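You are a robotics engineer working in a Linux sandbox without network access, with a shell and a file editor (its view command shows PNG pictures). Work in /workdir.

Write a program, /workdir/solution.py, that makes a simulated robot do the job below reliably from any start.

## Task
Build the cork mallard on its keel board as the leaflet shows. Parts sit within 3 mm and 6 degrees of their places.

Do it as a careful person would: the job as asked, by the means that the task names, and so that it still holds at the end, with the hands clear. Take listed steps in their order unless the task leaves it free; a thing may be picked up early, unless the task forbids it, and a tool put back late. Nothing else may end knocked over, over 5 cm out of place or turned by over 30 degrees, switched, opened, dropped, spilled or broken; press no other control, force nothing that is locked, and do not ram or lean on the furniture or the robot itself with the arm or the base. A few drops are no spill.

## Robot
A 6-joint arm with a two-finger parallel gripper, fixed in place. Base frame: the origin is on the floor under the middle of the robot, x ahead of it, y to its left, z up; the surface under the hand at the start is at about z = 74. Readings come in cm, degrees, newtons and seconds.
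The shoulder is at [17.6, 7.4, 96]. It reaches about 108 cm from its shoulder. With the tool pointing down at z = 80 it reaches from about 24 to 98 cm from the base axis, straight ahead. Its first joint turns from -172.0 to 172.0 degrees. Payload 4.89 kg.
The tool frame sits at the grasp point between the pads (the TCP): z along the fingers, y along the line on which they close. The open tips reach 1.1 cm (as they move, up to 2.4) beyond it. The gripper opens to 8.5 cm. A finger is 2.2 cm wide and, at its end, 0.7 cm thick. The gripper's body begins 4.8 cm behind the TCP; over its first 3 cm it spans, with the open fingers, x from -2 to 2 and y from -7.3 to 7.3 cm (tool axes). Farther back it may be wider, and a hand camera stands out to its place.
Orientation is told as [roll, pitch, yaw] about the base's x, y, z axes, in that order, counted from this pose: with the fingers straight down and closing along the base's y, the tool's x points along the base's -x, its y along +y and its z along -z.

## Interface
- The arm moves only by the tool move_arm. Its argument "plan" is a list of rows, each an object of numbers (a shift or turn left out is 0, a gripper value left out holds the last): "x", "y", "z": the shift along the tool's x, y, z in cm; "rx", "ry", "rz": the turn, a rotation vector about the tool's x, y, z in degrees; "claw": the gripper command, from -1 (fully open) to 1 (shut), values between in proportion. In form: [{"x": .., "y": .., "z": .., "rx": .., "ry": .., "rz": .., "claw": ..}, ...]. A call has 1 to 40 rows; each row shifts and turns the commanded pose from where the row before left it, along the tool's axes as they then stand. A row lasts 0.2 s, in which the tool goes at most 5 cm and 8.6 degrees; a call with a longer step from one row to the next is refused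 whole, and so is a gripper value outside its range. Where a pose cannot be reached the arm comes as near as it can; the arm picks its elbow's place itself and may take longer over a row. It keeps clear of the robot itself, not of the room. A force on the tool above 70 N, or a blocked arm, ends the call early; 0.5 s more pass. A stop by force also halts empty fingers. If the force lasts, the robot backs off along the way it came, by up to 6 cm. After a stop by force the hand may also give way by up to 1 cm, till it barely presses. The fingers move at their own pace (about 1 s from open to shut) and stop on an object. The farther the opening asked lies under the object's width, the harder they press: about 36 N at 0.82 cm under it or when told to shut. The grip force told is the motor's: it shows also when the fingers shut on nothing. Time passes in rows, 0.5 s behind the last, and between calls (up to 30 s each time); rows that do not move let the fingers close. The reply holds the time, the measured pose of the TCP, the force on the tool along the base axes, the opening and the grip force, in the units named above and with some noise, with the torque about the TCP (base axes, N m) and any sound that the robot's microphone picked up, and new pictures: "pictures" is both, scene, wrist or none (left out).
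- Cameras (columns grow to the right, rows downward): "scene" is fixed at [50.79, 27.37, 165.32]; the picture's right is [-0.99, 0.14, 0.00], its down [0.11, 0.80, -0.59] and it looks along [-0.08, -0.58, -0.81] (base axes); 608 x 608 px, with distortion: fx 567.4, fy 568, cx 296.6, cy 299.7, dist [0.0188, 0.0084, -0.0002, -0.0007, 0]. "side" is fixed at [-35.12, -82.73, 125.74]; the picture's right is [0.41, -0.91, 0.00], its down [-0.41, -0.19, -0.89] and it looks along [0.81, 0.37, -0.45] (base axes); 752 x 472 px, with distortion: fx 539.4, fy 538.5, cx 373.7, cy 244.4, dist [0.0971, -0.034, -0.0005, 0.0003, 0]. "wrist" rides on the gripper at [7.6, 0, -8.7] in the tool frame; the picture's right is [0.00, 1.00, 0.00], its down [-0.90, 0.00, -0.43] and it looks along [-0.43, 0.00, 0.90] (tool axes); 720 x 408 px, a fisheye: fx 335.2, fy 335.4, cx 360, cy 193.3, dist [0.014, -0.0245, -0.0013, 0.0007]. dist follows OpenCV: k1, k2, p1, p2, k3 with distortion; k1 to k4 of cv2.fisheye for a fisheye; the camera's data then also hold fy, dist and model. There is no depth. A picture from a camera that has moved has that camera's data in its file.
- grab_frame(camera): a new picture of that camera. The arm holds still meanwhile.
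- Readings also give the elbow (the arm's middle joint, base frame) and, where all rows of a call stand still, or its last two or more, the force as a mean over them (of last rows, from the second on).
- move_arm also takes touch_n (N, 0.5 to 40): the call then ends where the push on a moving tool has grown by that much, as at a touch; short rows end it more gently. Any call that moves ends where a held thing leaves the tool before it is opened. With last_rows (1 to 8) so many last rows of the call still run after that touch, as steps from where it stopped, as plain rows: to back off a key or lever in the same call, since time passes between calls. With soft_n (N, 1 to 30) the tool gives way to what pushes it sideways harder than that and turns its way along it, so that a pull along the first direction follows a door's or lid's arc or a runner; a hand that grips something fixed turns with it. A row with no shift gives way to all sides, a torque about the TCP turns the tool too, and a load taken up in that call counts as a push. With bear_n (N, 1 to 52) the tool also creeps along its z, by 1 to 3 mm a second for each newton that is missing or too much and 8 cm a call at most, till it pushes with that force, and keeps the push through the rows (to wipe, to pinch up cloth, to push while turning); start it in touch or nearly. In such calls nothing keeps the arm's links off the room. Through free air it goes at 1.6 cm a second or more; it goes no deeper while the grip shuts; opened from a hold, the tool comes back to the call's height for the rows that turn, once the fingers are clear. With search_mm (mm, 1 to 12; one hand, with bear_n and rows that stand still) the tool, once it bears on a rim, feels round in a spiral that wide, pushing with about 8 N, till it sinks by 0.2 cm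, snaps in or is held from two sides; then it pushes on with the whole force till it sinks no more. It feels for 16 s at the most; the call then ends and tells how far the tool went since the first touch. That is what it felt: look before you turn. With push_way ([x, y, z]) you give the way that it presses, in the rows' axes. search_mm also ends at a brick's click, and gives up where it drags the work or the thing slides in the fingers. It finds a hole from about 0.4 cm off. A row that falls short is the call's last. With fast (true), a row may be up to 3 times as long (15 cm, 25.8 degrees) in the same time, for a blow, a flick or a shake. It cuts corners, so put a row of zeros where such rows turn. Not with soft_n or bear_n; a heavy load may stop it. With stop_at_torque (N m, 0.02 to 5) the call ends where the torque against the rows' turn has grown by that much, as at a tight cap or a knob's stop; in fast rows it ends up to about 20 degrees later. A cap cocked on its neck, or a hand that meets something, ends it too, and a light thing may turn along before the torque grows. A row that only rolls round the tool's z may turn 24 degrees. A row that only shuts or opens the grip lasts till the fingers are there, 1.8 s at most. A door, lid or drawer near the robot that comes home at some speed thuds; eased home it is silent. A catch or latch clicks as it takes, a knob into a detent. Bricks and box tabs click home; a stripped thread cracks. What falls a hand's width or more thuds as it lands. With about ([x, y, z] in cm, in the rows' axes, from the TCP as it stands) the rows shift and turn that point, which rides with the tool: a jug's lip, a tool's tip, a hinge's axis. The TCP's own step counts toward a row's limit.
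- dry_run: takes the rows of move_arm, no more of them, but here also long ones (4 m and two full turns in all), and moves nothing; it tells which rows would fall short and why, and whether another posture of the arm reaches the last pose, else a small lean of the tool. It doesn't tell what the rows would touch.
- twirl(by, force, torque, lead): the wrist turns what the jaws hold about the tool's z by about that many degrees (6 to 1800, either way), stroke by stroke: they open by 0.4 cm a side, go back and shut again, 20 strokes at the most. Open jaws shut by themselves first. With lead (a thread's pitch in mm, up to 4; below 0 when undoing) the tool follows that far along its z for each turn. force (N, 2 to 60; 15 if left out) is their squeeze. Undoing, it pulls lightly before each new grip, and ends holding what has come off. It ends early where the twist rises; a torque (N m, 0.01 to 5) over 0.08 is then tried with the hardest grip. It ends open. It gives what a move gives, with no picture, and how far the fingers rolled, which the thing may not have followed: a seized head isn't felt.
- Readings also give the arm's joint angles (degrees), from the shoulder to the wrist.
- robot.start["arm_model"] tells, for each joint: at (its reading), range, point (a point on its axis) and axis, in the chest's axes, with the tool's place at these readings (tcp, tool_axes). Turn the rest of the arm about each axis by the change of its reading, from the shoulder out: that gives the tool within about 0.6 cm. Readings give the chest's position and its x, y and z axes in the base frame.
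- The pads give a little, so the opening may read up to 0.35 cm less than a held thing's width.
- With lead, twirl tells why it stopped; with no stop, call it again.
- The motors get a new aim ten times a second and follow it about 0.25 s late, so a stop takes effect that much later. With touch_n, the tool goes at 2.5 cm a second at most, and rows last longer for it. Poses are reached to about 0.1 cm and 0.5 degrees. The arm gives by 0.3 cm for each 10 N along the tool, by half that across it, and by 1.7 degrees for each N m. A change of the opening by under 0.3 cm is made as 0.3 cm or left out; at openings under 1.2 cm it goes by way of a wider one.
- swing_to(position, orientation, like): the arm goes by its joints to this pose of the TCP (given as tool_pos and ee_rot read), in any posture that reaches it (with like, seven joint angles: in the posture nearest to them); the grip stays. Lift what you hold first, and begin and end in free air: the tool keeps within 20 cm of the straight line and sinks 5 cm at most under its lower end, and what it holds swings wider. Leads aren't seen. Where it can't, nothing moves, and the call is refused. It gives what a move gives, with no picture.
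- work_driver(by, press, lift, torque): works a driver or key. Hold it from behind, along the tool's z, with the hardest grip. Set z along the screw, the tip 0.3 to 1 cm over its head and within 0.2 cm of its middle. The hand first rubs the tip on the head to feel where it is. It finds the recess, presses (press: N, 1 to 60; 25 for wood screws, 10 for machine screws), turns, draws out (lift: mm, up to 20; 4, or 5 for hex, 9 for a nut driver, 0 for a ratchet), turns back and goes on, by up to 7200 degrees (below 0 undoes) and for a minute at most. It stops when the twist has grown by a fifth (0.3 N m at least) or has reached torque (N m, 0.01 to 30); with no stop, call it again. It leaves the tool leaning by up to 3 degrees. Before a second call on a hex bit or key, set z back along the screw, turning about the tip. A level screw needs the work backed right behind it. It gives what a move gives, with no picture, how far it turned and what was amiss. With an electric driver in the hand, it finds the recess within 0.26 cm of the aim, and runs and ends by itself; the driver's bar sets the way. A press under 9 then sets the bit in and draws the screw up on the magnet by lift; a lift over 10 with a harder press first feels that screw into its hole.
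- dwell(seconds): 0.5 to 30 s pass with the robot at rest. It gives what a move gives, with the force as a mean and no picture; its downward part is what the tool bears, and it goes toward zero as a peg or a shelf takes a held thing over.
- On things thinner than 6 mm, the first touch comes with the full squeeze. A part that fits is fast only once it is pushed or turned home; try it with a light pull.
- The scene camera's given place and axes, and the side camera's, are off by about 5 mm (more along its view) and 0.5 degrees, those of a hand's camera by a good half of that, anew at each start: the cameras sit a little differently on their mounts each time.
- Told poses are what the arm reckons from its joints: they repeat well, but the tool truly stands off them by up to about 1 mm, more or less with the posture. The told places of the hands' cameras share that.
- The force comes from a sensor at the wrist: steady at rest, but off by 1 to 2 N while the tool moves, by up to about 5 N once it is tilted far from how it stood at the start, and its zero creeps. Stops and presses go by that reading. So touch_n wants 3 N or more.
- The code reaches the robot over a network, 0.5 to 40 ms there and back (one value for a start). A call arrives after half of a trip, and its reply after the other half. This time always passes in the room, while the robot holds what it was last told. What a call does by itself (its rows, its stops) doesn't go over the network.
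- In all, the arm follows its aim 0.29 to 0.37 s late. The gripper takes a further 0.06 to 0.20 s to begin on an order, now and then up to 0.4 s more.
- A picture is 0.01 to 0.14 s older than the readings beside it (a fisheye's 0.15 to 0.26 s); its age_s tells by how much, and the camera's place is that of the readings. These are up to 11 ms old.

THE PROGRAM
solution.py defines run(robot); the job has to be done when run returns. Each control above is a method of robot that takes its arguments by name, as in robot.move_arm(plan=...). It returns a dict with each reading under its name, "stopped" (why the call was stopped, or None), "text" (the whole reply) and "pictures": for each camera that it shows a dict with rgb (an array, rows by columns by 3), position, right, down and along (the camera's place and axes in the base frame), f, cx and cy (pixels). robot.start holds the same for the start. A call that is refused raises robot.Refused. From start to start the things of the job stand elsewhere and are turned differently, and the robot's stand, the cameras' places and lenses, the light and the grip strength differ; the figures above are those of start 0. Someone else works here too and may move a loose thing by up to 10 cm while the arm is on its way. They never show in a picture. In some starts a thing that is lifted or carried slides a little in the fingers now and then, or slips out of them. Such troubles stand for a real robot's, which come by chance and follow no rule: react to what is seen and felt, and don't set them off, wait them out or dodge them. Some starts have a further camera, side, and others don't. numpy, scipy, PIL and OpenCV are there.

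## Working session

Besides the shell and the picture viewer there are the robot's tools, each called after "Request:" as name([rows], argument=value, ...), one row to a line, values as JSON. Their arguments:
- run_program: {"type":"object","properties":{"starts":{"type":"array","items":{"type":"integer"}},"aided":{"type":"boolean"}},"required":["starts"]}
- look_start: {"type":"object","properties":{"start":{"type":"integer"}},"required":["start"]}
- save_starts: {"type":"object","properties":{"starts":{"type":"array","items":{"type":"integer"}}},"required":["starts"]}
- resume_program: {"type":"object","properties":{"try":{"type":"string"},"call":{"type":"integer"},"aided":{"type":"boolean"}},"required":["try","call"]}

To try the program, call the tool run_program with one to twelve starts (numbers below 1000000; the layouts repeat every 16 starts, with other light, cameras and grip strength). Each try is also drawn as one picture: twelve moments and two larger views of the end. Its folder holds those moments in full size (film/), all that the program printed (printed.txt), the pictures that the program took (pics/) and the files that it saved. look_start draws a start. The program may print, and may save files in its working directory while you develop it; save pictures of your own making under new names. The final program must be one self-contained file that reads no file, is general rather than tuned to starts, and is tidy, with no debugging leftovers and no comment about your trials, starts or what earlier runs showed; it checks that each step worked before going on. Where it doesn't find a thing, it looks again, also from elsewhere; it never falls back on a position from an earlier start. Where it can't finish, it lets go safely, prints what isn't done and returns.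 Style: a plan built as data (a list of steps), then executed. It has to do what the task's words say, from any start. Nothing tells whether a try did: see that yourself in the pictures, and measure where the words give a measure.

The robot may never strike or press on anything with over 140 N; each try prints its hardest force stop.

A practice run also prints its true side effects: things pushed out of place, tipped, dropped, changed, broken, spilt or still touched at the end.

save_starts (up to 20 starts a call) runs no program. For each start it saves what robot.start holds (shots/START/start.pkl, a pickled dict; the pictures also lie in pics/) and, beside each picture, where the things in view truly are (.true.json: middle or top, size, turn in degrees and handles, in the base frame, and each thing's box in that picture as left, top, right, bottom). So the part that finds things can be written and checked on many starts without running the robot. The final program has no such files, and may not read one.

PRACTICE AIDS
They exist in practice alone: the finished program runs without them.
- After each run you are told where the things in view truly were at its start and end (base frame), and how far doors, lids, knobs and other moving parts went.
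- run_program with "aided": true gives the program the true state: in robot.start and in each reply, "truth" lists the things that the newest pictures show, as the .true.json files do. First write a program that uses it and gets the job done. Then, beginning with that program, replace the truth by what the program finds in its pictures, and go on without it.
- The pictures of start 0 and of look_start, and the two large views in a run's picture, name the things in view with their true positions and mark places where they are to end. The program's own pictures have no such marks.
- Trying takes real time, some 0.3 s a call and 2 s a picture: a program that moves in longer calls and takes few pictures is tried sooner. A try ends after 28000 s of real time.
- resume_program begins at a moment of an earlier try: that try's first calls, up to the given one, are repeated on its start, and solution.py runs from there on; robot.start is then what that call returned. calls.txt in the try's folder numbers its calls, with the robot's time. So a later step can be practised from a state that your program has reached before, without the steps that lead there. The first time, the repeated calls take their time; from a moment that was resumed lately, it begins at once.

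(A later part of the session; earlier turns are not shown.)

```bash
cd /workdir && cat src/f_bench.py src/g_plan.py src/h_choose.py
```

```text
# ---------------------------------------------------------------- what is on the table, and the room it leaves

TABLE_Z = 74.0
TRAVEL_HEIGHT = 7.5  # clears the tallest loose part
FAR = 3.0  # gaps wider than this count as this


class Load(NamedTuple):
    """A part in the fingers."""
    part: Thing
    hold: np.ndarray  # its pose in the tool frame
    width: float
    depth: float  # how far the fingertips reach past the line on which it may swing
    bias: np.ndarray = np.eye(4)  # how far off a picture puts it


class Bench:
    """What is known to be on the table."""

    def __init__(self, kinds):
        self.top = TABLE_Z
        self.cells = None
        self.wanted = list(kinds)
        self.leaflet, self.built, self.loose = [], [], []

    @property
    def standing(self):
        return self.leaflet + self.built

    def seats(self, step):
        """The poses in which the step's part is in its place."""
        base = [thing for thing in self.built if thing.kind is step.onto][-1]
        return base.place @ pose(step.seat) @ spins(step.kind.turns)

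    def next_part(self, kind):
        """The loose part of that kind to see to next: one that is lost comes first. None if one isn't listed."""
        listed = [thing for thing in self.loose if thing.kind is kind]
        if len(listed) < self.wanted.count(kind):
            return None
        return max(listed, key=lambda thing: (thing.lost, thing.quality))

    def stands_flat(self, thing):
        return thing.tilt < 4 and abs(thing.heights.min() - self.top) < 0.4

    def set_flat(self, thing):
        """The thing's place, were it standing exactly upright on the table."""
        return flat(*thing.place[:2, 3], self.top - thing.kind.shape.low[2], yaw_of(thing.place))

    def points(self, but=None):
        return skins_of([thing for thing in self.standing + self.loose if thing is not but])

    def ground_below(self, point):
        """Where something that falls from the point comes down."""
        points = skins_of(self.built)
        return np.array([*point[:2], points[np.linalg.norm(points[:, :2] - point[:2], axis=1) < 2, 2].max(initial=self.top)])

    def hidden(self, points, eye):
        """The share of the points that the duck or the leaflet hides from the eye."""
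        return np.any([solid.covers(apply(inverse(thing.place), eye), apply(inverse(thing.place), points))
                       for thing in self.standing for solid in thing.kind.shape.solids], 0).mean()

    def levels(self, cells):
        """The heights at which a fallen part may lie within those cells: on the table, or on other things."""
        points = skins_of(self.built + [thing for thing in self.loose if not thing.lost])
        return [(self.top, cells)] + [(z, cells & (distances_from(cells_of(points[points[:, 2] > z - 0.8])) < 3))
                                      for z in np.arange(self.top + 1.4, points[:, 2].max() + 0.8, 1.4)]

    def take_in(self, finds):
        """Note the best finds of loose parts; a part that wasn't seen stays listed where it was."""
        taken = []
        for thing in best_first(finds) + best_first(self.loose):
            alike = sum(other.kind is thing.kind for other in taken)
            if alike < self.wanted.count(thing.kind) and (thing.lost or not any(overlap(thing, other) for other in taken)):
                taken.append(thing)
        self.loose = taken

    def add_to_duck(self, part):
        self.loose = [thing for thing in self.loose if thing is not part]
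        self.wanted.remove(part.kind)
        self.built.append(part)


def skins_of(things):
    return np.concatenate([np.zeros((0, 3))] + [apply(thing.place, thing.kind.shape.skin) for thing in things])


def mismatch(kind, first, last):
    """How far any corner of a part moves from one place to the other."""
    return np.linalg.norm(apply(first, kind.shape.corners) - apply(last, kind.shape.corners), axis=1).max()


def overlap(first, second):
    """Whether two finds take up the same room."""
    def share_within(one, other):
        points = apply(inverse(other.place) @ one.place, one.kind.shape.skin[::10])
        inside = np.any([solid.holds(points, 0.3) for solid in other.kind.shape.solids], 0)
        return np.mean(inside & ~other.kind.shape.hollow.holds(points) if other.kind.shape.hollow else inside)

    return norm(first.middle - second.middle) < 20 and max(share_within(first, second), share_within(second, first)) > 0.35


def gap_to_boxes(boxes, points):
    points = points[((points > boxes[:, 0].min(0) - FAR) & (points < boxes[:, 1].max(0) + FAR)).all(1)]
    outside = np.maximum(np.maximum(boxes[:, :1] - points, points - boxes[:, 1:]), 0)
    return np.sqrt(np.sum(outside ** 2, -1).min(initial=FAR ** 2))


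def lowest_of_hand(tools, opening):
    """The height of the hand's lowest corner, for one tool pose or many."""
    corners = np.concatenate([block(*box) for box in [*hand_blocks(opening), *HAND_REAR]])
    return apply_each(tools, corners)[..., 2].min(-1)


class Room:
    """Measures how much room the arm and its load have, among all things but the given one."""

    def __init__(self, arm, bench, but=None):
        self.arm, self.top, self.points = arm, bench.top, bench.points(but)
        self.tree = KDTree(self.points)

    def gap(self, tool, opening, load=None):
        """The least distance to other things; for the wrist and forearm, to the table too."""
        middles, radii = self.arm.balls(tool)
        gaps = [(np.minimum(self.tree.query(middles, distance_upper_bound=12)[0], middles[:, 2] - self.top) - radii).min(),
                gap_to_boxes(np.concatenate([hand_blocks(opening), HAND_REAR]), apply(inverse(tool), self.points))]
        if load:
            shape = load.part.kind.shape
            gaps.append(gap_to_boxes(np.array([(shape.low, shape.high)]), apply(inverse(tool @ load.hold), self.points)))
        return min(gaps)

    def height(self, tool, opening, load=None):
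        """How far the hand and its load are above the table."""
        lowest = lowest_of_hand(tool, opening)
        if load:
            lowest = min(lowest, apply(tool @ load.hold, load.part.kind.shape.corners)[:, 2].min())
        return lowest - self.top

    def route(self, start, target, opening, load, step):
        """Stops on a clear way to the target: up, across over the loose parts, and down."""
        arm = self.arm

        def along(stops):
            return [tool for first, last in zip(stops, stops[1:]) for tool in arm.between(first, last, step)]

        def least_gap(poses, enough):
            return min([enough] + [self.gap(tool, opening, load) if arm.spare(tool) > 0.3 else -1 for tool in poses])

        if norm(start[:3, 3] - target[:3, 3]) < 12 and least_gap(along([start, target])[:-1], 1.2) >= 1.2:
            return [target]
        best, best_merit = None, -np.inf
        for lift, draw in sorted(itertools.product(range(0, 30, 2), (0, 10, 20)), key=sum):
            first, last = (arm.within_reach(shifted(end, EZ * max(TRAVEL_HEIGHT + lift - self.height(end, opening, load), 0)))
                           for end in (start, target))
            stops = [first, arm.inward(first, draw), arm.inward(last, draw), last] if draw else [first, last]
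            crossing = along(stops)[:-1]
            merit = least_gap(crossing, 1.6) + 3 * least_gap(along([start, first])[:-1] + along([last, target])[:-1], 0.3)
            merit += min([0] + [self.height(tool, opening, load) - 4 for tool in crossing])
            if merit > best_merit + 0.05:
                best, best_merit = stops + [target], merit
            if merit > 2.45:
                break
        return best


# ---------------------------------------------------------------- the plan

class Hole(NamedTuple):
    """A hole (or tenon) of a part, and the distance from the seat at which it meets its pin (or socket)."""
    at: tuple
    mouth: float


class Step(NamedTuple):
    """Fit a part: its seat on an earlier part, the way it goes there, and its holes in the order that they engage."""
    kind: Kind
    onto: Kind
    seat: tuple
    way: np.ndarray
    holes: list


def onto_pins(kind, x, z, *pins):
    return Step(kind, KEEL, (x, 0, z), -EZ, [Hole((pin_x - x, 0, 0), top - z) for pin_x, top in pins])


POST, DOWEL = (POST_X, POST_TOP), (DOWEL_X, DOWEL_TOP)
PLAN = [
    onto_pins(WEIGHT, PEG_XS[0], 0, (PEG_XS[0], PEG_TOP)),
    onto_pins(WEIGHT, PEG_XS[1], 0, (PEG_XS[1], PEG_TOP)),
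    onto_pins(TAN_RING, 0, 0, POST, DOWEL),
    onto_pins(DARK_RING, 0, 1.75, POST, DOWEL),
    onto_pins(NOTCHED_RING, 0, 3.48, POST, DOWEL),
    onto_pins(TAIL, DOWEL_X, 4.18, DOWEL),
    onto_pins(BACK, 0, 5.17, POST, DOWEL),
    onto_pins(COLLAR, POST_X, 6.05, POST),
    onto_pins(HEAD, POST_X, 6.96, POST),
    Step(BILL, HEAD, (3.42, 0, 2.57), -EX, [Hole((-1.5, 0, 0.876), 1.5)]),
]


# ---------------------------------------------------------------- choosing grips and places to set things down

GRIP_PLAY = 1.6  # how much wider than a part the fingers open to take it
RELEASE_PLAY = 1.0
APPROACH = 4.0
LOOK_BACK = 6.0  # how far behind a grip the hand stands to look at the part
HOVER = 1.3  # how far before its first pin a part is held and measured
MOST_LEAN = 56.0


class Grasp(NamedTuple):
    tool: np.ndarray
    load: Load
    cost: float


class Landing(NamedTuple):
    """How to let go of a part: the tool's pose, and how the part will then lie."""
    tool: np.ndarray
    place: np.ndarray
    cost: float


def grasps_of(part, grips, pitches, rolls, table):
    """The ways to take the part that keep the hand off the table, the most natural first."""
    turn, pitch, roll, slide, share = np.array(list(itertools.product(
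        part.kind.turns, pitches, rolls, (0, -0.5, 0.5), (1, 0.6)))).T
    found = []
    for number, grip in enumerate(grips):
        reach = np.column_stack([slide, 0 * slide, share * grip.depth - tip_reach(grip.width)])
        tools = part.place @ spins(turn) @ grip.frame @ spins(pitch, EY) @ spins(roll, EX) @ pose(reach)
        lean = angle_between(tools[:, :3, 2], -EZ)
        costs = lean / 15 + np.abs(pitch) / 30 + np.abs(roll) / 4 + 3 * np.abs(slide) + 3 * (1 - share)
        costs += 4 * np.abs(tools[:, 2, 1]) + 0.25 * number
        usable = lean < MOST_LEAN
        for opening in (grip.width, grip.width + GRIP_PLAY):
            usable[usable] = lowest_of_hand(tools[usable], opening) > table + 0.12
        found += [Grasp(tool, Load(part, inverse(tool) @ part.place, grip.width, depth), cost)
                  for tool, depth, cost in zip(tools[usable], share[usable] * grip.depth, costs[usable])]
    return sorted(found, key=lambda grasp: grasp.cost)


def landings_of(load):
    """The ways to set the load down over the origin, upright or at least more so than it lay, the best first."""
    kind, tool = load.part.kind, inverse(load.hold)
    found = []
    for down in [-EZ, *kind.topples]:
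        tilt = angle_between(down, -EZ)
        if tilt > max(load.part.tilt - 25, 1):
            continue
        toward_tool = turn_between(down, tool[:3, 2])
        for slant in np.unique(np.minimum(np.array([0, 0.5, 1]) * kind.rights_from, norm(toward_tool))):
            held = kind.lying_on(apply(pose(turn=slant * unit(toward_tool)), down)) @ tool
            drop = max(0.15 - lowest_of_hand(held, load.width + RELEASE_PLAY), 0)
            lean = norm(toward_tool) - slant
            if lean < MOST_LEAN + 8 and drop < 0.8:
                found.append(Landing(shifted(held, drop * EZ), kind.lying_on(down),
                                     lean / 15 + slant / 15 + 3 * drop + tilt / 15))
    return sorted(found, key=lambda landing: landing.cost)


def cheapest(options, added_cost):
    """Of options sorted by their own cost, the one that costs least with the added cost; None if that is endless."""
    best, least = None, np.inf
    for option in options:
        if option.cost >= least:
            break
        cost = option.cost + added_cost(option)
        if cost < least:
            best, least = option, cost
    return best


class Chooser:
    """Weighs the ways to handle the part of a step, with the things as they now lie."""

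    def __init__(self, arm, bench, step, part, failed=()):
        self.arm, self.bench, self.step, self.part, self.failed = arm, bench, step, part, failed
        self.room = Room(arm, bench, part)

    def least_gap(self, tools, opening):
        """The hand's room at these poses; below zero if one is out of reach."""
        if not all(self.arm.reaches(tool) for tool in tools):
            return -1.0
        return min(self.room.gap(tool, opening) for tool in tools)

    def taking_cost(self, grasp):
        tools = [backed_off(grasp.tool, distance) for distance in (0, 2, APPROACH, LOOK_BACK)]
        gap = self.least_gap(tools, grasp.load.width + GRIP_PLAY)
        if gap < 0.05:
            return np.inf
        repeats = sum(norm(tool[:3, 3] - grasp.tool[:3, 3]) < 1.2 and norm(turn_of(inverse(tool) @ grasp.tool)) < 20
                      for tool in self.failed)
        return 4 * max(0.7 - gap, 0) + 2 * repeats + self.arm.turning(grasp.tool) / 1800

    def seats(self, load):
        """The seats at which the load, held as it is, can be fitted."""
        for seat in self.bench.seats(self.step):
            tool = seat @ inverse(load.hold)
            hover = shifted(tool, -(self.step.holes[0].mouth + HOVER) * seat[:3, :3] @ self.step.way)
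            if (angle_between(tool[:3, 2], -EZ) < 30
                    and self.least_gap([tool, hover, backed_off(tool, 2)], load.width + RELEASE_PLAY) > 0.05):
                yield seat

    def can_fit(self, load):
        return any(True for _ in self.seats(load))

    def best_seat(self, load):
        """The seat at which the fingers close across the duck and the camera sees the load best, or None."""
        def cost(seat):
            tool = seat @ inverse(load.hold)
            hidden = self.bench.hidden(apply(seat, load.part.kind.marks), apply(tool, HAND_CAMERA))
            return abs(tool[:3, 1] @ self.bench.built[0].place[:3, 0]) + 3 * hidden + self.arm.turning(tool) / 1800

        return min(self.seats(load), key=cost, default=None)

    def fitting_grasp(self, part):
        """A grasp by which the part can be taken from where it lies and fitted, or None."""
        def added_cost(grasp):
            cost = self.taking_cost(grasp)
            return cost if cost < np.inf and self.can_fit(grasp.load) else np.inf

        return cheapest(grasps_of(part, part.kind.grips, (0, -8, 8, -16, 16), [0], self.bench.top), added_cost)

    def fetching_grasp(self, part):
        """A grasp by which the part can be moved and set more upright, or None."""
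        def added_cost(grasp):
            cost = self.taking_cost(grasp)
            return cost + min([landing.cost for landing in landings_of(grasp.load)] + [np.inf]) if cost < np.inf else cost

        grips = [*part.kind.grips, *part.kind.spare_grips]
        return cheapest(grasps_of(part, grips, range(-180, 180, 10), (0, -8, 8, -15, 15), self.bench.top), added_cost)

    def landing(self, load):
        """Where and how to set the load down: on a free patch of the table, and so that it can then be fitted."""
        kind = load.part.kind
        free = np.minimum(distances_from(cells_of(self.room.points)), distances_from(~self.bench.cells) - 2)
        spots = at_height(MAP[::4, ::4][free[::4, ::4] > 3], self.bench.top)
        distances = np.linalg.norm(spots - self.arm.aim[:3, 3], axis=1)
        options = []
        for landing in landings_of(load)[:3]:
            for spin in spins(range(0, 360, 30)):
                outline = apply(spin @ landing.place, np.concatenate([kind.shape.corners, kind.marks]))
                gaps = free[map_index(spots[:, None] + outline)].min(1)
                turning = abs(wrap(yaw_of(spin @ landing.tool) - yaw_of(self.arm.aim)))
                costs = landing.cost + distances / 40 + np.maximum(6 - gaps, 0) / 3 + turning / 900
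                options += [Landing(frame @ landing.tool, frame @ landing.place, cost)
                            for frame, cost in zip(pose(spots[gaps > 1.5]) @ spin, costs[gaps > 1.5])]

        def suits(landing):
            tools = [landing.tool, shifted(landing.tool, APPROACH * EZ), backed_off(landing.tool, LOOK_BACK)]
            part = Thing(kind, landing.place)
            return (self.arm.spare(landing.tool) > 5 and self.least_gap(tools, load.width + GRIP_PLAY) > 1
                    and (not self.bench.stands_flat(part) or self.fitting_grasp(part)))

        return next(filter(suits, sorted(options, key=lambda landing: landing.cost)), None)
```

```bash
cd /workdir && cat src/i_work.py src/j_build.py
```

```text
# ---------------------------------------------------------------- moving about and looking

class Trouble(Exception):
    """A try at something went wrong."""


class Worker:
    """Moves the hand clear of things, looks about, and keeps the bench's list up to date."""

    SURVEY_HEIGHT = 32.0
    # Places to look from (ahead, to the left, heading), counted from the keel board as seen from the base.
    SURVEYS = [[(-10, 25, -12), (-10, 0, 0), (-10, -25, 12)], [(4, -30, 70), (2, 0, 150), (4, 30, -70), (-24, 0, 0)]]
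    WIDE_REACHES = (24, 16, 10, 6, 4, 3, 2, 2)

    def __init__(self, robot, kinds):
        self.robot = robot
        self.arm = Arm(robot)
        self.bench = Bench(kinds)
        self.mount = np.zeros(6)
        self.load = None

    def room(self):
        return Room(self.arm, self.bench, self.load and self.load.part)

    def move(self, *targets, **options):
        """As Arm.move, and watching that the load stays in the fingers."""
        arrived = self.arm.move(*targets, **options)
        self.watch_load()
        return arrived

    def watch_load(self):
        stop = self.arm.reading["stopped"] or ""
        if self.load and (self.arm.opening < self.load.width / 2 or "left the tool" in stop):
            self.load.part.place, self.load.part.quality = self.arm.tool @ self.load.hold, 0.0
            self.load = None
            raise Trouble("it slipped from the fingers")

    def travel(self, target):
        step = 3.0 if self.load else 4.5
        if not self.move(*self.room().route(self.arm.aim, target, self.arm.opening, self.load, step), step=step):
            raise Trouble("the arm was stopped on its way")
        self.arm.trim()

    def withdraw(self):
        """Draw the hand back along its fingers."""
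        self.move(self.arm.within_reach(backed_off(self.arm.aim, LOOK_BACK)), step=2.0)

    def look_from(self, tool):
        self.travel(tool)
        self.arm.set_opening(FULL_OPENING)
        return self.arm.view()

    def look_round(self, point, distance, count=3):
        """Views of a point from up to 'count' sides."""
        arm, room, views = self.arm, self.room(), []
        sideways = unit(np.cross(point - arm.base, EZ))
        spots = [(pose(point, lean * sideways) @ hand_at(0, 0, distance + farther, heading), lean / 15 + farther / 4)
                 for farther in (0, 5, 10, 15) for lean in (0, 15, 30, 45) for heading in range(0, 360, 30)]
        spots = [(tool, cost + 5 * self.bench.hidden([point], apply(tool, HAND_CAMERA)))
                 for tool, cost in spots if arm.reaches(tool)]
        for _ in range(count):
            for tool, _ in sorted(spots, key=lambda spot: spot[1] + arm.turning(spot[0]) / 360):
                if (all(norm(apply(tool, HAND_CAMERA) - view.told[:3, 3]) > 10 for view in views)
                        and room.gap(tool, FULL_OPENING) > 1.2 and room.height(tool, FULL_OPENING) > 3):
                    views.append(self.look_from(tool))
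                    break
        if not views:
            raise Trouble("there is no room to look at it")
        return views

    def survey(self, centre, spots):
        """Views of the whole table from above everything on it."""
        outward = np.degrees(np.arctan2(centre[1], centre[0]))
        frame = flat(*centre[:2], self.bench.top + self.SURVEY_HEIGHT, outward)
        tools = [self.arm.within_reach(frame @ hand_at(x, y, 0, heading)) for x, y, heading in spots]
        if norm(tools[0][:3, 3] - self.arm.aim[:3, 3]) > norm(tools[-1][:3, 3] - self.arm.aim[:3, 3]):
            tools.reverse()
        return [self.look_from(tool) for tool in tools if self.arm.reaches(tool)]

    def finder(self, views):
        return Finder(views, self.mount, self.bench.standing)

    def take_stock(self, finder, finds=()):
        """Note the given finds and the upright parts that the finder sees."""
        level = [(self.bench.top, distances_from(self.bench.cells) < 8)]
        upright = [thing for kind in dict.fromkeys(self.bench.wanted) for thing in finder.search(kind, level)]
        self.bench.take_in(best_first([*finds, *upright], 0.35))

    def get_bearings(self):
        """Find the table, the leaflet, the keel board and the parts."""
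        bench = self.bench
        finder = Finder([View(self.robot.grab_frame(camera="scene")["pictures"]["scene"])], self.mount)
        cells = finder.table_cells(bench.top)
        self.place_leaflet(finder, cells)
        keel = self.seek_keel(finder, cells)
        centre = keel[:3, 3] if keel is not None else MAP[cells].mean(0) if cells.any() else self.arm.aim[:3, 3]
        self.move(shifted(self.arm.aim, EZ * max(bench.top + self.SURVEY_HEIGHT - self.arm.aim[2, 3], 0)))
        views = []
        for spots in self.SURVEYS:
            views += self.survey(centre, spots)
            finder = Finder(views, self.mount)
            bench.cells = finder.table_cells(bench.top)
            self.place_leaflet(finder, bench.cells)
            keel = self.seek_keel(finder, bench.cells)
            if keel is not None:
                self.stand_keel(keel)
                views += self.measure_keel(keel)
                self.place_leaflet(Finder(views, self.mount), bench.cells)
                self.take_stock(self.finder(views))
                return
        raise Trouble("the keel board wasn't found")

    def place_leaflet(self, finder, cells):
        """Find the leaflet, whose stand the arm has to keep clear of, or measure it anew."""
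        if self.bench.leaflet:
            finds = [finder.refine(LEAFLET, self.bench.leaflet[0].place, (2, 2, 0, 0, 0, 3), reaches=self.WIDE_REACHES)]
        else:
            finds = finder.search(LEAFLET, [(self.bench.top + LEAFLET.shape.low[2], distances_from(cells) < 20)], most=4)
        if finds and finds[0].quality > 0.4:
            self.bench.leaflet = [Thing(STAND, finds[0].place)]

    def seek_keel(self, finder, cells):
        finds = finder.search(KEEL, [(self.bench.top + KEEL_HEIGHT + KEEL.shape.low[2], cells)])
        return finds[0].place if finds and finds[0].quality > 0.3 else None

    def stand_keel(self, place):
        self.bench.built = [Thing(CRADLE, place), Thing(KEEL, place)]

    def measure_keel(self, keel):
        """Measure the keel board by sight and by touch, and with it how the hand camera is mounted."""
        arm = self.arm
        tools = [next((tool for tool in keel @ hand_at(x, 0, z, heading) @ spins((0, 20, -20)) if arm.reaches(tool)), None)
                 for x, z, heading in ((3, 12, 0), (0, 13, 90), (-3, 12, 180), (0, 13, 270))]
        views = [self.look_from(tool) for tool in sorted((tool for tool in tools if tool is not None), key=arm.roll)]
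        fit = fit_shape(KEEL.shape, keel, views, self.mount, (1, 1, 1, 0, 0, 3), reaches=self.WIDE_REACHES, mount_spread=0.5)
        if fit.score < 0.6:
            raise Trouble("the keel board wasn't where it was seen")
        keel = fit.place
        self.stand_keel(keel)
        touch = min(keel @ hand_at(np.mean(PEG_XS), 0, tip_reach(0), 0) @ spins((180, 0)), key=lambda tool: not arm.reaches(tool))
        self.travel(backed_off(touch, 10))
        arm.set_opening(0)
        self.move(backed_off(touch, 2.5), step=2.0)
        touched = not self.move(backed_off(touch, -1.5), step=0.2, touch_n=4)
        rise = arm.tool[2, 3] - tip_reach(arm.opening) - keel[2, 3]
        self.move(backed_off(touch, 3.5), backed_off(touch, 3.5) @ pose(-2 * EX))
        if not touched or abs(rise) > 1.2:
            raise Trouble("the keel board wasn't felt where it was seen")
        views.append(arm.view())
        fit = fit_shape(KEEL.shape, shifted(keel, rise * EZ), views, fit.mount, (1, 1, 0, 0, 0, 3),
                        reaches=self.WIDE_REACHES[1:], mount_spread=1.0)
        self.mount, self.bench.top = fit.mount, fit.place[2, 3] - KEEL_HEIGHT
        self.stand_keel(fit.place)
        return views

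    def check_duck(self):
        """Measure the uppermost large part of the duck anew, and follow the duck if it has shifted."""
        bench = self.bench
        anchor = [thing for thing in bench.built if thing.kind.shape.radius > 10][-1]
        finder = Finder(self.look_round(anchor.place[:3, 3], 13), self.mount, bench.built[bench.built.index(anchor) + 1:])
        finds = [finder.refine(anchor.kind, anchor.place, (1, 1, 0, 0, 0, 3), reaches=self.WIDE_REACHES[1:])]
        if finds[0].quality < 0.35:
            finds = finder.search(anchor.kind, [(anchor.heights.min(), cells_near(anchor.middle, 15))])
        if not finds or finds[0].quality < 0.35:
            raise Trouble("the duck isn't as it was left")
        if mismatch(anchor.kind, anchor.place, finds[0].place) > 0.2:
            change = finds[0].place @ inverse(anchor.place)
            for thing in bench.built:
                thing.place = change @ thing.place


# ---------------------------------------------------------------- building

class Builder(Worker):
    """Carries out the steps of a plan."""

    TRIES = 20
    SLIDING = (0.05, 0.03, 0.12, 0.5, 1.5, 0.5)  # how freely a part shifts and turns in the fingers, in the tool's axes
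    # Small sideways shifts to try in turn where a hole doesn't take its pin.
    NUDGES = [(0, 0), (0, 0), (-0.13, 0), (0, 0.13), (0, -0.13), (0.13, 0), (-0.18, 0.18), (0.18, -0.18),
              (-0.18, -0.18), (0.18, 0.18)]

    def __init__(self, robot, plan):
        super().__init__(robot, [step.kind for step in plan])
        self.failed_grasps = []
        self.duck_in_doubt = False

    def persist(self, name, action, tries):
        """Repeat an action till it runs through without trouble; False if it never does."""
        for _ in range(tries):
            try:
                action()
                return True
            except (Trouble, self.robot.Refused) as trouble:
                print(f"{name}: {trouble}")
        return False

    def carry_out(self, plan):
        """Do the steps in their order, and return those that are left undone."""
        left = list(plan)
        if self.persist("finding the kit", self.get_bearings, 3):
            while left and self.persist(left[0].kind.name, lambda: self.fit(left[0]), self.TRIES):
                print(f"{left.pop(0).kind.name}: in its place")
        if self.load and not self.persist("letting go", lambda: self.load and self.set_down(left[0]), 3):
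            self.persist("letting go", self.lower_and_let_go, 1)
        self.persist("clearing away", self.stand_clear, 2)
        return left

    def chooser(self, step, part):
        return Chooser(self.arm, self.bench, step, part, self.failed_grasps)

    def fit(self, step):
        """One try at a step, from finding the part to seeing it in its place."""
        if self.load:
            self.set_down(step)
        if self.duck_in_doubt:
            self.check_duck()
            self.duck_in_doubt = False
        part = self.locate(step)
        if not self.sits(part, step):
            chooser = self.chooser(step, part)
            grasp = chooser.fitting_grasp(part)
            if not grasp:
                self.pick(chooser.fetching_grasp(part))
                self.set_down(step)
                raise Trouble("it had to be laid ready first")
            self.pick(grasp)
            self.insert(step)
            self.let_go()
            self.arm.set_opening(FULL_OPENING)
            seen = self.seek_at_seat(self.finder([self.arm.view()]), part.kind, self.nearest_seat(part, step))
            if not self.sits(seen, step):
                part.quality = 0.0
                raise Trouble("it isn't seen in its place")
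            part.place = seen.place
        seat = self.nearest_seat(part, step)
        part.place = seat @ flat(0, 0, 0, yaw_of(inverse(seat) @ part.place))
        self.bench.add_to_duck(part)

    def seek_at_seat(self, finder, kind, seat):
        """The part as it shows at its seat: lying level there, unless the pictures clearly tell otherwise."""
        level = finder.refine(kind, seat, (0.15, 0.15, 0, 0, 0, 2))
        free = finder.refine(kind, level.place, (0.3, 0.3, 0.3, 2, 2, 3))
        return level if level.quality > 0.75 * free.quality else free

    def nearest_seat(self, part, step):
        return min(self.bench.seats(step), key=lambda seat: norm(turn_of(inverse(seat) @ part.place)))

    def sits(self, part, step):
        seat = self.nearest_seat(part, step)
        turn = turn_of(inverse(seat) @ part.place) * (1, 1, part.kind is not WEIGHT)
        return part.quality > 0.35 and norm(part.middle - apply(seat, part.kind.shape.middle)) < 0.28 and norm(turn) < 5

    # ---- finding the part

    def locate(self, step):
        """A part for the step, measured from close by; it may have been moved since it was last seen."""
        bench, kind = self.bench, step.kind
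        for _ in range(3):
            guess = bench.next_part(kind)
            if guess is None or guess.lost:
                guess = self.search_for(step, guess)
            if self.sits(guess, step):
                return guess
            guess.quality = 0.0
            chooser = self.chooser(step, guess)
            grasp = bench.stands_flat(guess) and (chooser.fitting_grasp(guess) or chooser.fetching_grasp(guess))
            if grasp:
                finder = self.finder([self.look_from(backed_off(grasp.tool, LOOK_BACK))])
                finds = finder.search(kind, [(bench.top, cells_near(guess.middle, 12))], most=2)
                finds.append(finder.refine(kind, bench.set_flat(guess), (1, 1, 0, 0, 0, 8)))
            else:
                finder = self.finder(self.look_round(guess.middle, 9))
                finds = finder.search(kind, bench.levels(cells_near(guess.middle, 4)), free=True, most=1)
            finds = best_first(finds, 0.45)
            bench.take_in(finds)
            for part in finds:
                if part in bench.loose and norm(part.middle - guess.middle) < 2.5:
                    return part
        raise Trouble("it wasn't found where it seemed to be")

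    def search_for(self, step, lost):
        """Seek a part that may lie any way: round where it was lost, then over the whole table."""
        bench, kind = self.bench, step.kind
        for spots in [None] * bool(lost) + self.SURVEYS:
            if spots:
                views, cells = self.survey(bench.built[0].middle, spots), distances_from(bench.cells) < 5
            else:
                views, cells = self.look_round(bench.ground_below(lost.middle) + EZ, 18), cells_near(lost.middle, 25)
            finder = self.finder(views)
            seated = self.seek_at_seat(finder, kind, bench.seats(step)[0])
            self.take_stock(finder, [seated, *finder.search(kind, bench.levels(cells), free=True)])
            part = bench.next_part(kind)
            if part and not part.lost:
                return next((thing for thing in bench.loose if thing.kind is kind and self.sits(thing, step)), part)
        raise Trouble("it wasn't found")

    # ---- taking and leaving

    def pick(self, grasp):
        if not grasp:
            raise Trouble("there is no room to take it")
        arm, part = self.arm, grasp.load.part
        arm.set_opening(grasp.load.width + GRIP_PLAY)
        self.travel(backed_off(grasp.tool, APPROACH))
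        arrived = self.move(grasp.tool, step=0.5, touch_n=6)
        if arrived:
            arm.set_opening(0)
        if not arrived or abs(arm.opening - grasp.load.width) > min(0.7, grasp.load.width / 2):
            self.failed_grasps.append(grasp.tool)
            part.quality = 0.0
            arm.set_opening(grasp.load.width + GRIP_PLAY)
            self.withdraw()
            raise Trouble("the fingers didn't close on it" if arrived else "the fingers met something")
        self.load = grasp.load._replace(hold=inverse(arm.tool) @ part.place, width=arm.opening)
        self.gauge_load()

    def load_view(self):
        view = self.arm.view()
        self.watch_load()
        return view

    def fit_load(self, view, spread, slide=(0, 0, 0), swing=0.0, **options):
        """Fit the load to the view, beginning with that slide and swing from where it is thought to be."""
        load = self.load
        pivot = view.tool @ pose((0, 0, tip_reach(load.width) - load.depth))
        start = Thing(load.part.kind, pivot @ pose(slide, swing * EY) @ inverse(pivot) @ view.tool @ load.hold)
        screens = higher_than(start, self.bench.built)
        return fit_shape(start.kind.shape, start.place, [view], self.mount, spread, pivot, screens, **options)

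    def gauge_load(self):
        """Measure the load as it was gripped. If it stands on the table its tilt is known, and that shows by how
        much later pictures of it will be off."""
        part, view = self.load.part, self.load_view()
        if self.bench.stands_flat(part):
            fit = fit_shape(part.kind.shape, part.place, [view], self.mount, (0.2, 0.2, 0, 0, 0, 3), pose(view.tool[:3, 3]))
            if fit.score > 0.5:
                self.load = self.load._replace(hold=inverse(view.tool) @ fit.place)
                self.load = self.load._replace(bias=inverse(fit.place) @ self.fit_load(view, self.SLIDING).place)
                return
        self.measure_load(view, (0.3, 0.3, 0.3, 4, 4, 4))

    def measure_load(self, view=None, spread=SLIDING):
        """See whether and how the load has slid in the fingers."""
        view = view or self.load_view()
        fit = self.fit_load(view, spread)
        if fit.score < 0.6:
            others = [self.fit_load(view, spread, (x, 0, z), swing) for x, z in ((0, 0), (0, 0.4), (-0.4, 0), (0.4, 0))
                      for swing in (0, -5, 5, -11, 11)]
            fit = max([fit] + [other for other in others if other.score > fit.score + 0.08], key=lambda one: one.score)
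        if fit.score < 0.35:
            raise Trouble("it can't be made out in the fingers")
        self.load = self.load._replace(hold=inverse(view.tool) @ fit.place @ inverse(self.load.bias))

    def let_go(self):
        load, self.load = self.load, None
        load.part.place = self.arm.tool @ load.hold
        self.arm.set_opening(self.arm.opening + RELEASE_PLAY)
        self.withdraw()

    def set_down(self, step):
        """Put the load down on the table, as ready for its step as its hold allows."""
        part = self.load.part
        landing = self.chooser(step, part).landing(self.load)
        if not landing:
            self.lower_and_let_go()
            return
        self.travel(shifted(landing.tool, APPROACH * EZ))
        self.move(shifted(landing.tool, EZ), step=1.0, touch_n=6)
        self.move(landing.tool, step=0.25, touch_n=4)
        self.let_go()
        part.place, part.quality = landing.place, 0.5

    def lower_and_let_go(self):
        """Leave the load on whatever is below it."""
        part, arm = self.load.part, self.arm
        self.move(shifted(arm.aim, -EZ * max(self.room().height(arm.aim, arm.opening, self.load), 0)), step=0.3, touch_n=4)
        self.let_go()
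        part.quality = 0.0

    def stand_clear(self):
        height = self.bench.top + self.SURVEY_HEIGHT - self.arm.aim[2, 3]
        self.travel(self.arm.within_reach(shifted(self.arm.aim, EZ * max(height, 0))))

    # ---- fitting

    def insert(self, step):
        """Ease the load onto its pins, one after the other, and on to its seat."""
        seat = self.nearest_seat(Thing(step.kind, self.held), step)
        first = step.holes[0]
        if not self.is_threaded(step, seat, first):
            seat = self.chooser(step, self.load.part).best_seat(self.load)
            if seat is None:
                raise Trouble("it can't be fitted as it is held")
            self.travel(seat @ pose(-(first.mouth + HOVER) * step.way) @ inverse(self.load.hold))
            self.measure_load()
        try:
            for hole in step.holes:
                if not self.is_threaded(step, seat, hole):
                    seat = self.thread(step, seat, hole)
            self.push_home(step, seat)
        except Trouble:
            if self.load:
                self.duck_in_doubt = True
                self.advance(step, seat, first.at, first.mouth + HOVER, step=0.5)
            raise

    @property
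    def held(self):
        return self.arm.tool @ self.load.hold

    def offset(self, step, seat, point):
        """How far that point of the load is from where it belongs: along its way, and across it."""
        miss = point - apply(inverse(seat) @ self.held, point)
        return miss @ step.way, norm(np.cross(miss, step.way))

    def is_threaded(self, step, seat, hole):
        along, across = self.offset(step, seat, hole.at)
        return -0.6 < along < hole.mouth - 0.3 and across < 0.5

    def advance(self, job, seat, point, distance, **options):
        """Move along the way till that point is so far from its seat; False if it touched something."""
        way = seat[:3, :3] @ job.way
        return self.move(shifted(self.arm.aim, (self.offset(job, seat, point)[0] - distance) * way), **options)

    def line_up(self, step, seat, point):
        """Turn and shift the load across its way till it is in line with the seat; that point keeps its distance."""
        if not self.chooser(step, self.load.part).can_fit(self.load):
            raise Trouble("it has slid too far in the fingers")
        wanted = seat @ pose(-self.offset(step, seat, point)[0] * step.way)
        for _ in range(3):
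            if (max(self.offset(step, seat, hole.at)[1] for hole in step.holes) < 0.06
                    and norm(turn_of(inverse(seat) @ self.held)) < 1):
                break
            self.move(wanted @ inverse(self.held) @ self.arm.aim, step=0.3, touch_n=6)

    def thread(self, step, seat, hole):
        """Get the hole just onto its pin; returns the seat as it was felt."""
        for nudge in self.NUDGES:
            tried = seat @ pose(nudge[0] * np.cross(step.way, EY) + nudge[1] * EY)
            self.advance(step, tried, hole.at, hole.mouth + 0.5, step=0.3, touch_n=6)
            self.line_up(step, tried, hole.at)
            self.advance(step, tried, hole.at, hole.mouth - 0.55, step=0.15, touch_n=5)
            self.measure_load()
            if self.is_threaded(step, tried, hole):
                return tried
        raise Trouble("it doesn't go onto its pin")

    def push_home(self, step, seat):
        """Push the threaded load on till it is felt to rest; it may hang on its pins at first."""
        point = np.mean([hole.at for hole in step.holes], 0)
        for _ in range(3):
            self.advance(step, seat, point, 0.35, step=0.3, touch_n=6)
            if self.advance(step, seat, point, -0.5, step=0.1, touch_n=4):
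                raise Trouble("its seat isn't felt")
            self.measure_load()
            left = self.offset(step, seat, point)[0]
            if left < 0.22:
                return
            self.advance(step, seat, point, left + 0.2, step=0.3)
            self.line_up(step, seat, point)


def run(robot):
    left = Builder(robot, PLAN).carry_out(PLAN)
    print("Not fitted: " + ", ".join(step.kind.name for step in left) if left else "The mallard is built.")
```

```bash
cd /workdir && sed -n 245,300p src/a_vision.py; cat dev.py load.py m.py rep.py ed.py; ls runs
```

```text
def hand_at(x, y, z, heading):
    """The tool pointing down; its camera looks along the heading."""
    return flat(x, y, z, heading) @ DOWN


def tip_reach(opening):
    """How far the fingertips stand beyond the TCP; they swing on 5.7 cm links."""
    return 5.7 * np.sqrt(1 - (opening / 11.4 - 0.104) ** 2) - 3.27


def backed_off(tool, distance):
    return tool @ pose((0, 0, -distance))


def behind_tips(tips, opening):
    """The tool's pose when its fingertips stand at 'tips'."""
    return backed_off(tips, tip_reach(opening))


def hand_blocks(opening):
    """The fingers and the palm as boxes (low and high corners) in the tool frame."""
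    tip, half = tip_reach(opening), opening / 2
    blocks = [((-2.0, -7.3, -8.0), (2.0, 7.3, -4.8))]
    for side in (-1, 1):
        for depth, inner, outer, top, bottom in ((1.1, half, half + 0.8, tip - 3.9, tip),
                                                 (0.8, half, half + 1.5, tip - 3.9, tip - 1.9),
                                                 (1.9, half + 0.2, half + 3.2, -4.8, tip - 3.7)):
            near, far = sorted((side * inner, side * outer))
            blocks.append(((-depth, near, top), (depth, far, bottom)))
    return np.array(blocks)


# The gripper's body, its camera and its plug, with some room to spare.
HAND_REAR = np.array([((-4.8, -4.8, -22.0), (4.8, 4.8, -8.0)), ((0.0, -3.0, -13.0), (10.8, 3.0, -7.4)),
                      ((-6.8, -3.0, -14.0), (0.0, 3.0, -7.5))])


# ---------------------------------------------------------------- pictures

# Colours as logarithms: brightness, red over blue, green over both; counted from those of the blue table top.
TABLE_COLOUR = (4.67, -0.31, 0.05)
PALETTE = {"table": [(0, 0, 0), (-0.6, 0, 0)], "grey": [(0.05, 0.32, -0.05)], "white": [(0.75, 0.42, -0.02)],
           "pale": [(0.62, 0.74, 0.02)], "tan": [(0.22, 1.0, 0.065)], "brown": [(-0.42, 0.88, 0.005)],
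           "wood": [(-0.4, 1.45, 0.2), (-1.1, 1.9, 0.38), (-0.85, 1.55, 0)], "black": [(-1.6, 0.3, 0)],
           "green": [(-0.72, -0.2, 0.7), (-1.4, -0.45, 0.9)],
           "yellow": [(0.2, 1.5, 0.36), (0.1, 1.9, 0.53), (-0.2, 2.45, 0.8)]}
# How far a colour, in other light, passes for another.
PASSES_FOR = {"tan": {"pale": 0.6, "wood": 0.5, "brown": 0.2}, "pale": {"white": 0.7, "tan": 0.5},
              "brown": {"wood": 0.6, "black": 0.4}, "white": {"pale": 0.4, "grey": 0.3}, "yellow": {"wood": 0.2}}
UNSEEN = len(PALETTE)


def likeness(colour):
    """For each label of a picture, how well it goes with the colour."""
    return np.array([1.0 if label == colour else PASSES_FOR.get(colour, {}).get(label, 0.0)
                     for label in [*PALETTE, None]])


# ======== development logging
import time as _time, pickle as _pickle
np.set_printoptions(suppress=True, linewidth=220, precision=2)
_T0 = _time.process_time()
def _P(T): return f'{np.round(T[:3,3],2)} {np.round(turn_of(T),1)}'
def _overlay(name, view, mount, things, screens=()):
    im = np.ascontiguousarray(np.clip(view.rgb, 0, 255).astype(np.uint8)[:, :, ::-1])
    S = 1.5
    im = cv2.resize(im, None, fx=S, fy=S, interpolation=cv2.INTER_CUBIC)
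    for t in things:
        m = match_edges(view, mount, t.kind.shape, t.place, 3, screens)
        if m is None: continue
        for q, o, w in zip(m.pixels - m.offset[:, None] * m.outward, m.offset, m.weight):
            col = (0, 0, 255) if w < .1 else (0, 255, 0) if abs(o) < .7 else (255, 0, 255)
            cv2.circle(im, tuple(np.round(((q + .5) * S - .5) * 16).astype(int)), 16, col, -1, cv2.LINE_AA, 4)
    _overlay.n += 1
    cv2.putText(im, f'{_overlay.n} {name}', (150, 30), 0, .9, (0, 255, 255), 2)
    cv2.imwrite(f'o{_overlay.n:03d}.jpg', im, [cv2.IMWRITE_JPEG_QUALITY, 85])
    return _overlay.n
_overlay.n = 0
_state = {}
_follow = Arm.follow
def follow(self, poses, **options):
    ok = _follow(self, poses, **options)
    o = self.reading
    want = poses[-1]
    if 'pictures' not in options or not ok:
        _state['calls'] = _state.get('calls', 0)
        print(f"      m{len(poses):3d} t{o['clock']:.0f} {o['tool_pos']} {o['ee_rot']} d{self.tool[:3,3]-want[:3,3]} {np.round(turn_of(self.tool@inverse(want)),1)} F{self.force} w{o['gripper_width']}",
              options or '', (o['stopped'] or '')[:60], [l for l in o['text'].split('\n') if l.startswith('heard')] or '')
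    if abs(self.roll(self.tool) - o['joint angles'][6]) > 3: print('      !! roll', self.roll(self.tool), o['joint angles'])
    return ok
Arm.follow = follow
_view = Arm.view
def view(self):
    v = _view(self); _state['view'] = v
    v.raw = {k: self.reading[k] for k in ('tool_pos', 'ee_rot', 'gripper_width', 'pictures')}
    v.truth = self.reading.get('truth')
    return v
Arm.view = view
_search = Finder.search
def search(self, kind, levels, free=False, most=3):
    t = _time.process_time(); _state['quiet'] = True
    r = _search(self, kind, levels, free, most); _state['quiet'] = False
    n = ''
    if r and (free or len(self.views) == 1 and self.views[0].tool is not None):
        n = [_overlay(kind.name + ' search', v, self.mount, r[:1]) for v in self.views]
    if free:
        _state['free'] = _state.get('free', 0) + 1
        b = _state['builder']
        _pickle.dump(dict(kind=kind.name, views=[v.raw for v in self.views], truth=[v.truth for v in self.views], mount=self.mount, top=b.bench.top, cells=np.packbits(levels[0][1]),
                          standing=[(t.kind.name, t.place) for t in self.screens], loose=[(t.kind.name, t.place, t.quality) for t in b.bench.loose]), open(f"free{_state['free']:02d}.pkl", 'wb'))
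    print(f'    search {kind.name} free={free} views={len(self.views)} {_time.process_time()-t:.1f}s', [f'q{a.quality:.2f} {a.middle} yaw{yaw_of(a.place):.0f} tilt{a.tilt:.0f}' for a in r], n)
    return r
Finder.search = search
_refine = Finder.refine
def refine(self, kind, place, spread, **options):
    r = _refine(self, kind, place, spread, **options)
    if not _state.get('quiet'):
        n = _overlay(kind.name + ' refine', self.views[0], self.mount, [r], higher_than(r, self.screens))
        step = _state.get('step'); b = _state['builder']
        ref = b.nearest_seat(r, step) if step and step.kind is kind else place
        print(f'    refine {kind.name} q{r.quality:.2f} colour{self.colour_fit(kind, r.place[None])[0]:.2f} mid{(r.middle-apply(ref,kind.shape.middle))@ref[:3,:3]} {_P(inverse(ref) @ r.place)} o{n}')
    return r
Finder.refine = refine
_fit_shape = fit_shape
def fit_shape(*a, **k):
    f = _fit_shape(*a, **k); _state.setdefault('scores', []).append(f.score)
    if k.get('mount_spread'): print('    keel', _P(f.place), round(f.score, 2), f.mount)
    return f
def _held_log(name):
    inner = getattr(Builder, name)
    def outer(self, *a):
        before = self.load.hold; _state['scores'] = []
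        try: inner(self, *a)
        finally:
            if self.load and _state['scores']:
                held = Thing(self.load.part.kind, self.held @ self.load.bias)
                n = _overlay(held.kind.name + ' held', _state['view'], self.mount, [held], higher_than(held, self.bench.built))
                seat = self.nearest_seat(held, _state['step']); sc = _state['scores']
                piv = pose((0, 0, tip_reach(self.load.width) - self.load.depth))
                print(f"    {name[:5]} s{sc[0]:.2f}/{max(sc):.2f} change {_P(inverse(piv) @ self.load.hold @ inverse(before) @ piv)}",
                      'seat ' + _P(inverse(seat) @ self.held) if norm(held.middle - seat[:3, 3]) < 14 and name[0] == 'm' else 'bias ' + _P(self.load.bias), f'o{n}')
    setattr(Builder, name, outer)
_held_log('measure_load'); _held_log('gauge_load')
_fit = Builder.fit
def fit(self, step):
    _state['step'] = step
    print(f'== {step.kind.name} cpu {_time.process_time()-_T0:.0f}')
    return _fit(self, step)
Builder.fit = fit
def _traced(cls, name):
    inner = getattr(cls, name)
    def outer(self, *a, **k):
        t = _time.process_time(); r = inner(self, *a, **k)
        t = _time.process_time() - t
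        if name.endswith('grasp') and not _state.get('landing') or name == 'landing':
            print(f'    {name} {t:.1f}s', r and f'cost{r.cost:.2f} lean{angle_between(r.tool[:3,2],-EZ):.0f} {r.tool[:3,3]}', r and name != 'landing' and 'grip ' + _P(inverse(r.load.hold) @ DOWN) or '')
        return r
    setattr(cls, name, outer)
for _n in ('fitting_grasp', 'fetching_grasp'): _traced(Chooser, _n)
_landing = Chooser.landing
def landing(self, load):
    _state['landing'] = True
    try: return _landing(self, load)
    finally: _state['landing'] = False
Chooser.landing = landing; _traced(Chooser, 'landing')
_init = Builder.__init__
def init(self, *a):
    _init(self, *a); _state['builder'] = self
Builder.__init__ = init
_run = run
def run(robot):
    _run(robot)
    b = _state['builder']
    if len(b.bench.built) > 1:
        K = b.bench.built[1].place
        print('KEEL', *np.round([*K[:3, 3], yaw_of(K)], 2), 'clock', b.arm.reading['clock'], 'cpu', round(_time.process_time() - _T0))
import glob,pickle,time,os,sys
os.environ.setdefault('OMP_NUM_THREADS','1');os.environ.setdefault('OPENBLAS_NUM_THREADS','1')
exec(compile(''.join(open(f).read() for f in sorted(glob.glob('/workdir/src/[a-z]_*.py'))),'/workdir/v/all.py','exec'))
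open('/workdir/v/all.py','w').write(''.join(open(f).read() for f in sorted(glob.glob('/workdir/src/[a-z]_*.py'))))
from mont import mont
np.set_printoptions(suppress=True,linewidth=220,precision=2)
KINDS={k.name:k for k in (KEEL,WEIGHT,TAN_RING,DARK_RING,NOTCHED_RING,TAIL,BACK,COLLAR,HEAD,BILL,LEAFLET)}
OFF={'tail board':(3.15,0),'mallard head':(-.7,0),'bill':(-1.3,0),'keel board':(-.15,0),'leaflet':(0,-9.6),'tan cork ring':(-.1,0),'dark cork ring':(-.1,0),'notched cork ring':(-.1,0),'cork back':(-.1,0)}
def true_things(lists):
    T={}
    for l in lists:
        for t in l: T[(t['name'],round(t['centre'][0]/2),round(t['centre'][1]/2))]=t
    out=[]
    for t in T.values():
        th=Thing(KINDS[t['name']],flat(*t['centre'][:2],78.2 if t['name']=='keel board' else 74,t['yaw'])@flat(*OFF.get(t['name'],(0,0)),0))
        if not any(o.kind is th.kind and norm(o.middle-th.middle)<1 for o in out): out.append(th)
    return out
def err(th,T):
    c=[t for t in T if t.kind is th.kind]
    if not c: return (99,0)
    t=min(c,key=lambda t:norm(t.middle-th.middle))
    per=360/len(th.kind.turns) if th.kind is not WEIGHT else 1e-3
    return round(norm(t.middle-th.middle),2),round((yaw_of(th.place)-yaw_of(t.place)+per/2)%per-per/2,1)
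def wview(r): return View(r['pictures']['wrist'],tool_pose(r),r['gripper_width'])
def overlay(view,mount,things,S=2,screens=()):
    im=cv2.resize(np.clip(view.rgb,0,255).astype(np.uint8)[:,:,::-1],None,fx=S,fy=S,interpolation=cv2.INTER_CUBIC)
    for t in things:
        m=match_edges(view,mount,t.kind.shape,t.place,3,screens)
        if m is None: continue
        for q,o,w in zip(m.pixels-m.offset[:,None]*m.outward,m.offset,m.weight):
            col=(0,0,255) if w<.1 else (0,255,0) if abs(o)<.7 else (255,0,255)
            cv2.circle(im,tuple(np.round(((q+.5)*S-.5)*16).astype(int)),int(9*S),col,-1,cv2.LINE_AA,4)
    return im
SHOW=np.array([(160,90,40),(255,0,255),(255,255,255),(170,230,255),(60,160,230),(20,50,110),(0,100,160),(0,0,0),(0,200,0),(0,255,255),(90,90,90)],np.uint8)
def crop(view,mount,thing,things,r=45,S=3,sight=None):
    c=view.pixels(apply(inverse(view.camera(mount)),thing.middle)).astype(int)
    im=overlay(view,mount,things,S);lab=SHOW[view.labels]
    if sight is not None: lab=np.where(sight.ceiling[...,None]>0,lab//2,lab)
    lab=cv2.resize(lab,None,fx=S,fy=S,interpolation=cv2.INTER_NEAREST)
    return [cv2.getRectSubPix(i,(2*r*S,2*r*S),(float(c[0]*S),float(c[1]*S))) for i in (im,lab)]
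import sys,cv2
from mont import mont
d=sys.argv[1];ns=sys.argv[3:]
mont([cv2.imread(f'runs/{d}/o{int(n):03d}.jpg') for n in ns],2,'v/m.png',float(sys.argv[2]))
"""Summary of runs: troubles, and the end state from the saved result lines."""
import sys,glob,re
for d in sorted(glob.glob(f'/workdir/runs/{sys.argv[1]}_start*'),key=lambda d:int(d.split('start')[1])):
    L=open(d+'/printed.txt').read().split('\n')
    tr=[l for l in L if l and not l.startswith((' ','==','KEEL')) and not l.endswith('in its place') or "isn't seen" in l]
    n=sum(l.startswith('    measu') for l in L)
    print(d.split('/')[-1],f'measures {n} free {sum("free=True" in l for l in L)}',[l for l in L if l.startswith('KEEL')],'|',' | '.join(tr)[:1500])
def sub(path, old, new, count=1):
    path='/workdir/src/'+path
    s=open(path).read()
    assert old in s,(path,old)
    open(path,'w').write(s.replace(old,new,count))
def between(path, first, last, new):
    path='/workdir/src/'+path
    s=open(path).read()
    a=s.index(first); b=s.index(last,a) if last else len(s)
    open(path,'w').write(s[:a]+new+s[b:])
002_start4
003_start0
004_start0
005_start0
006_start0
007_start1
007_start2
007_start3
008_start16
008_start17
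008_start18
008_start19
008_start20
008_start21
008_start22
008_start23
009_start24
009_start25
009_start26
009_start27
009_start28
009_start29
009_start30
009_start31
010_start0
010_start2
011_start1
011_start2
011_start3
011_start5
011_start6
011_start9
```

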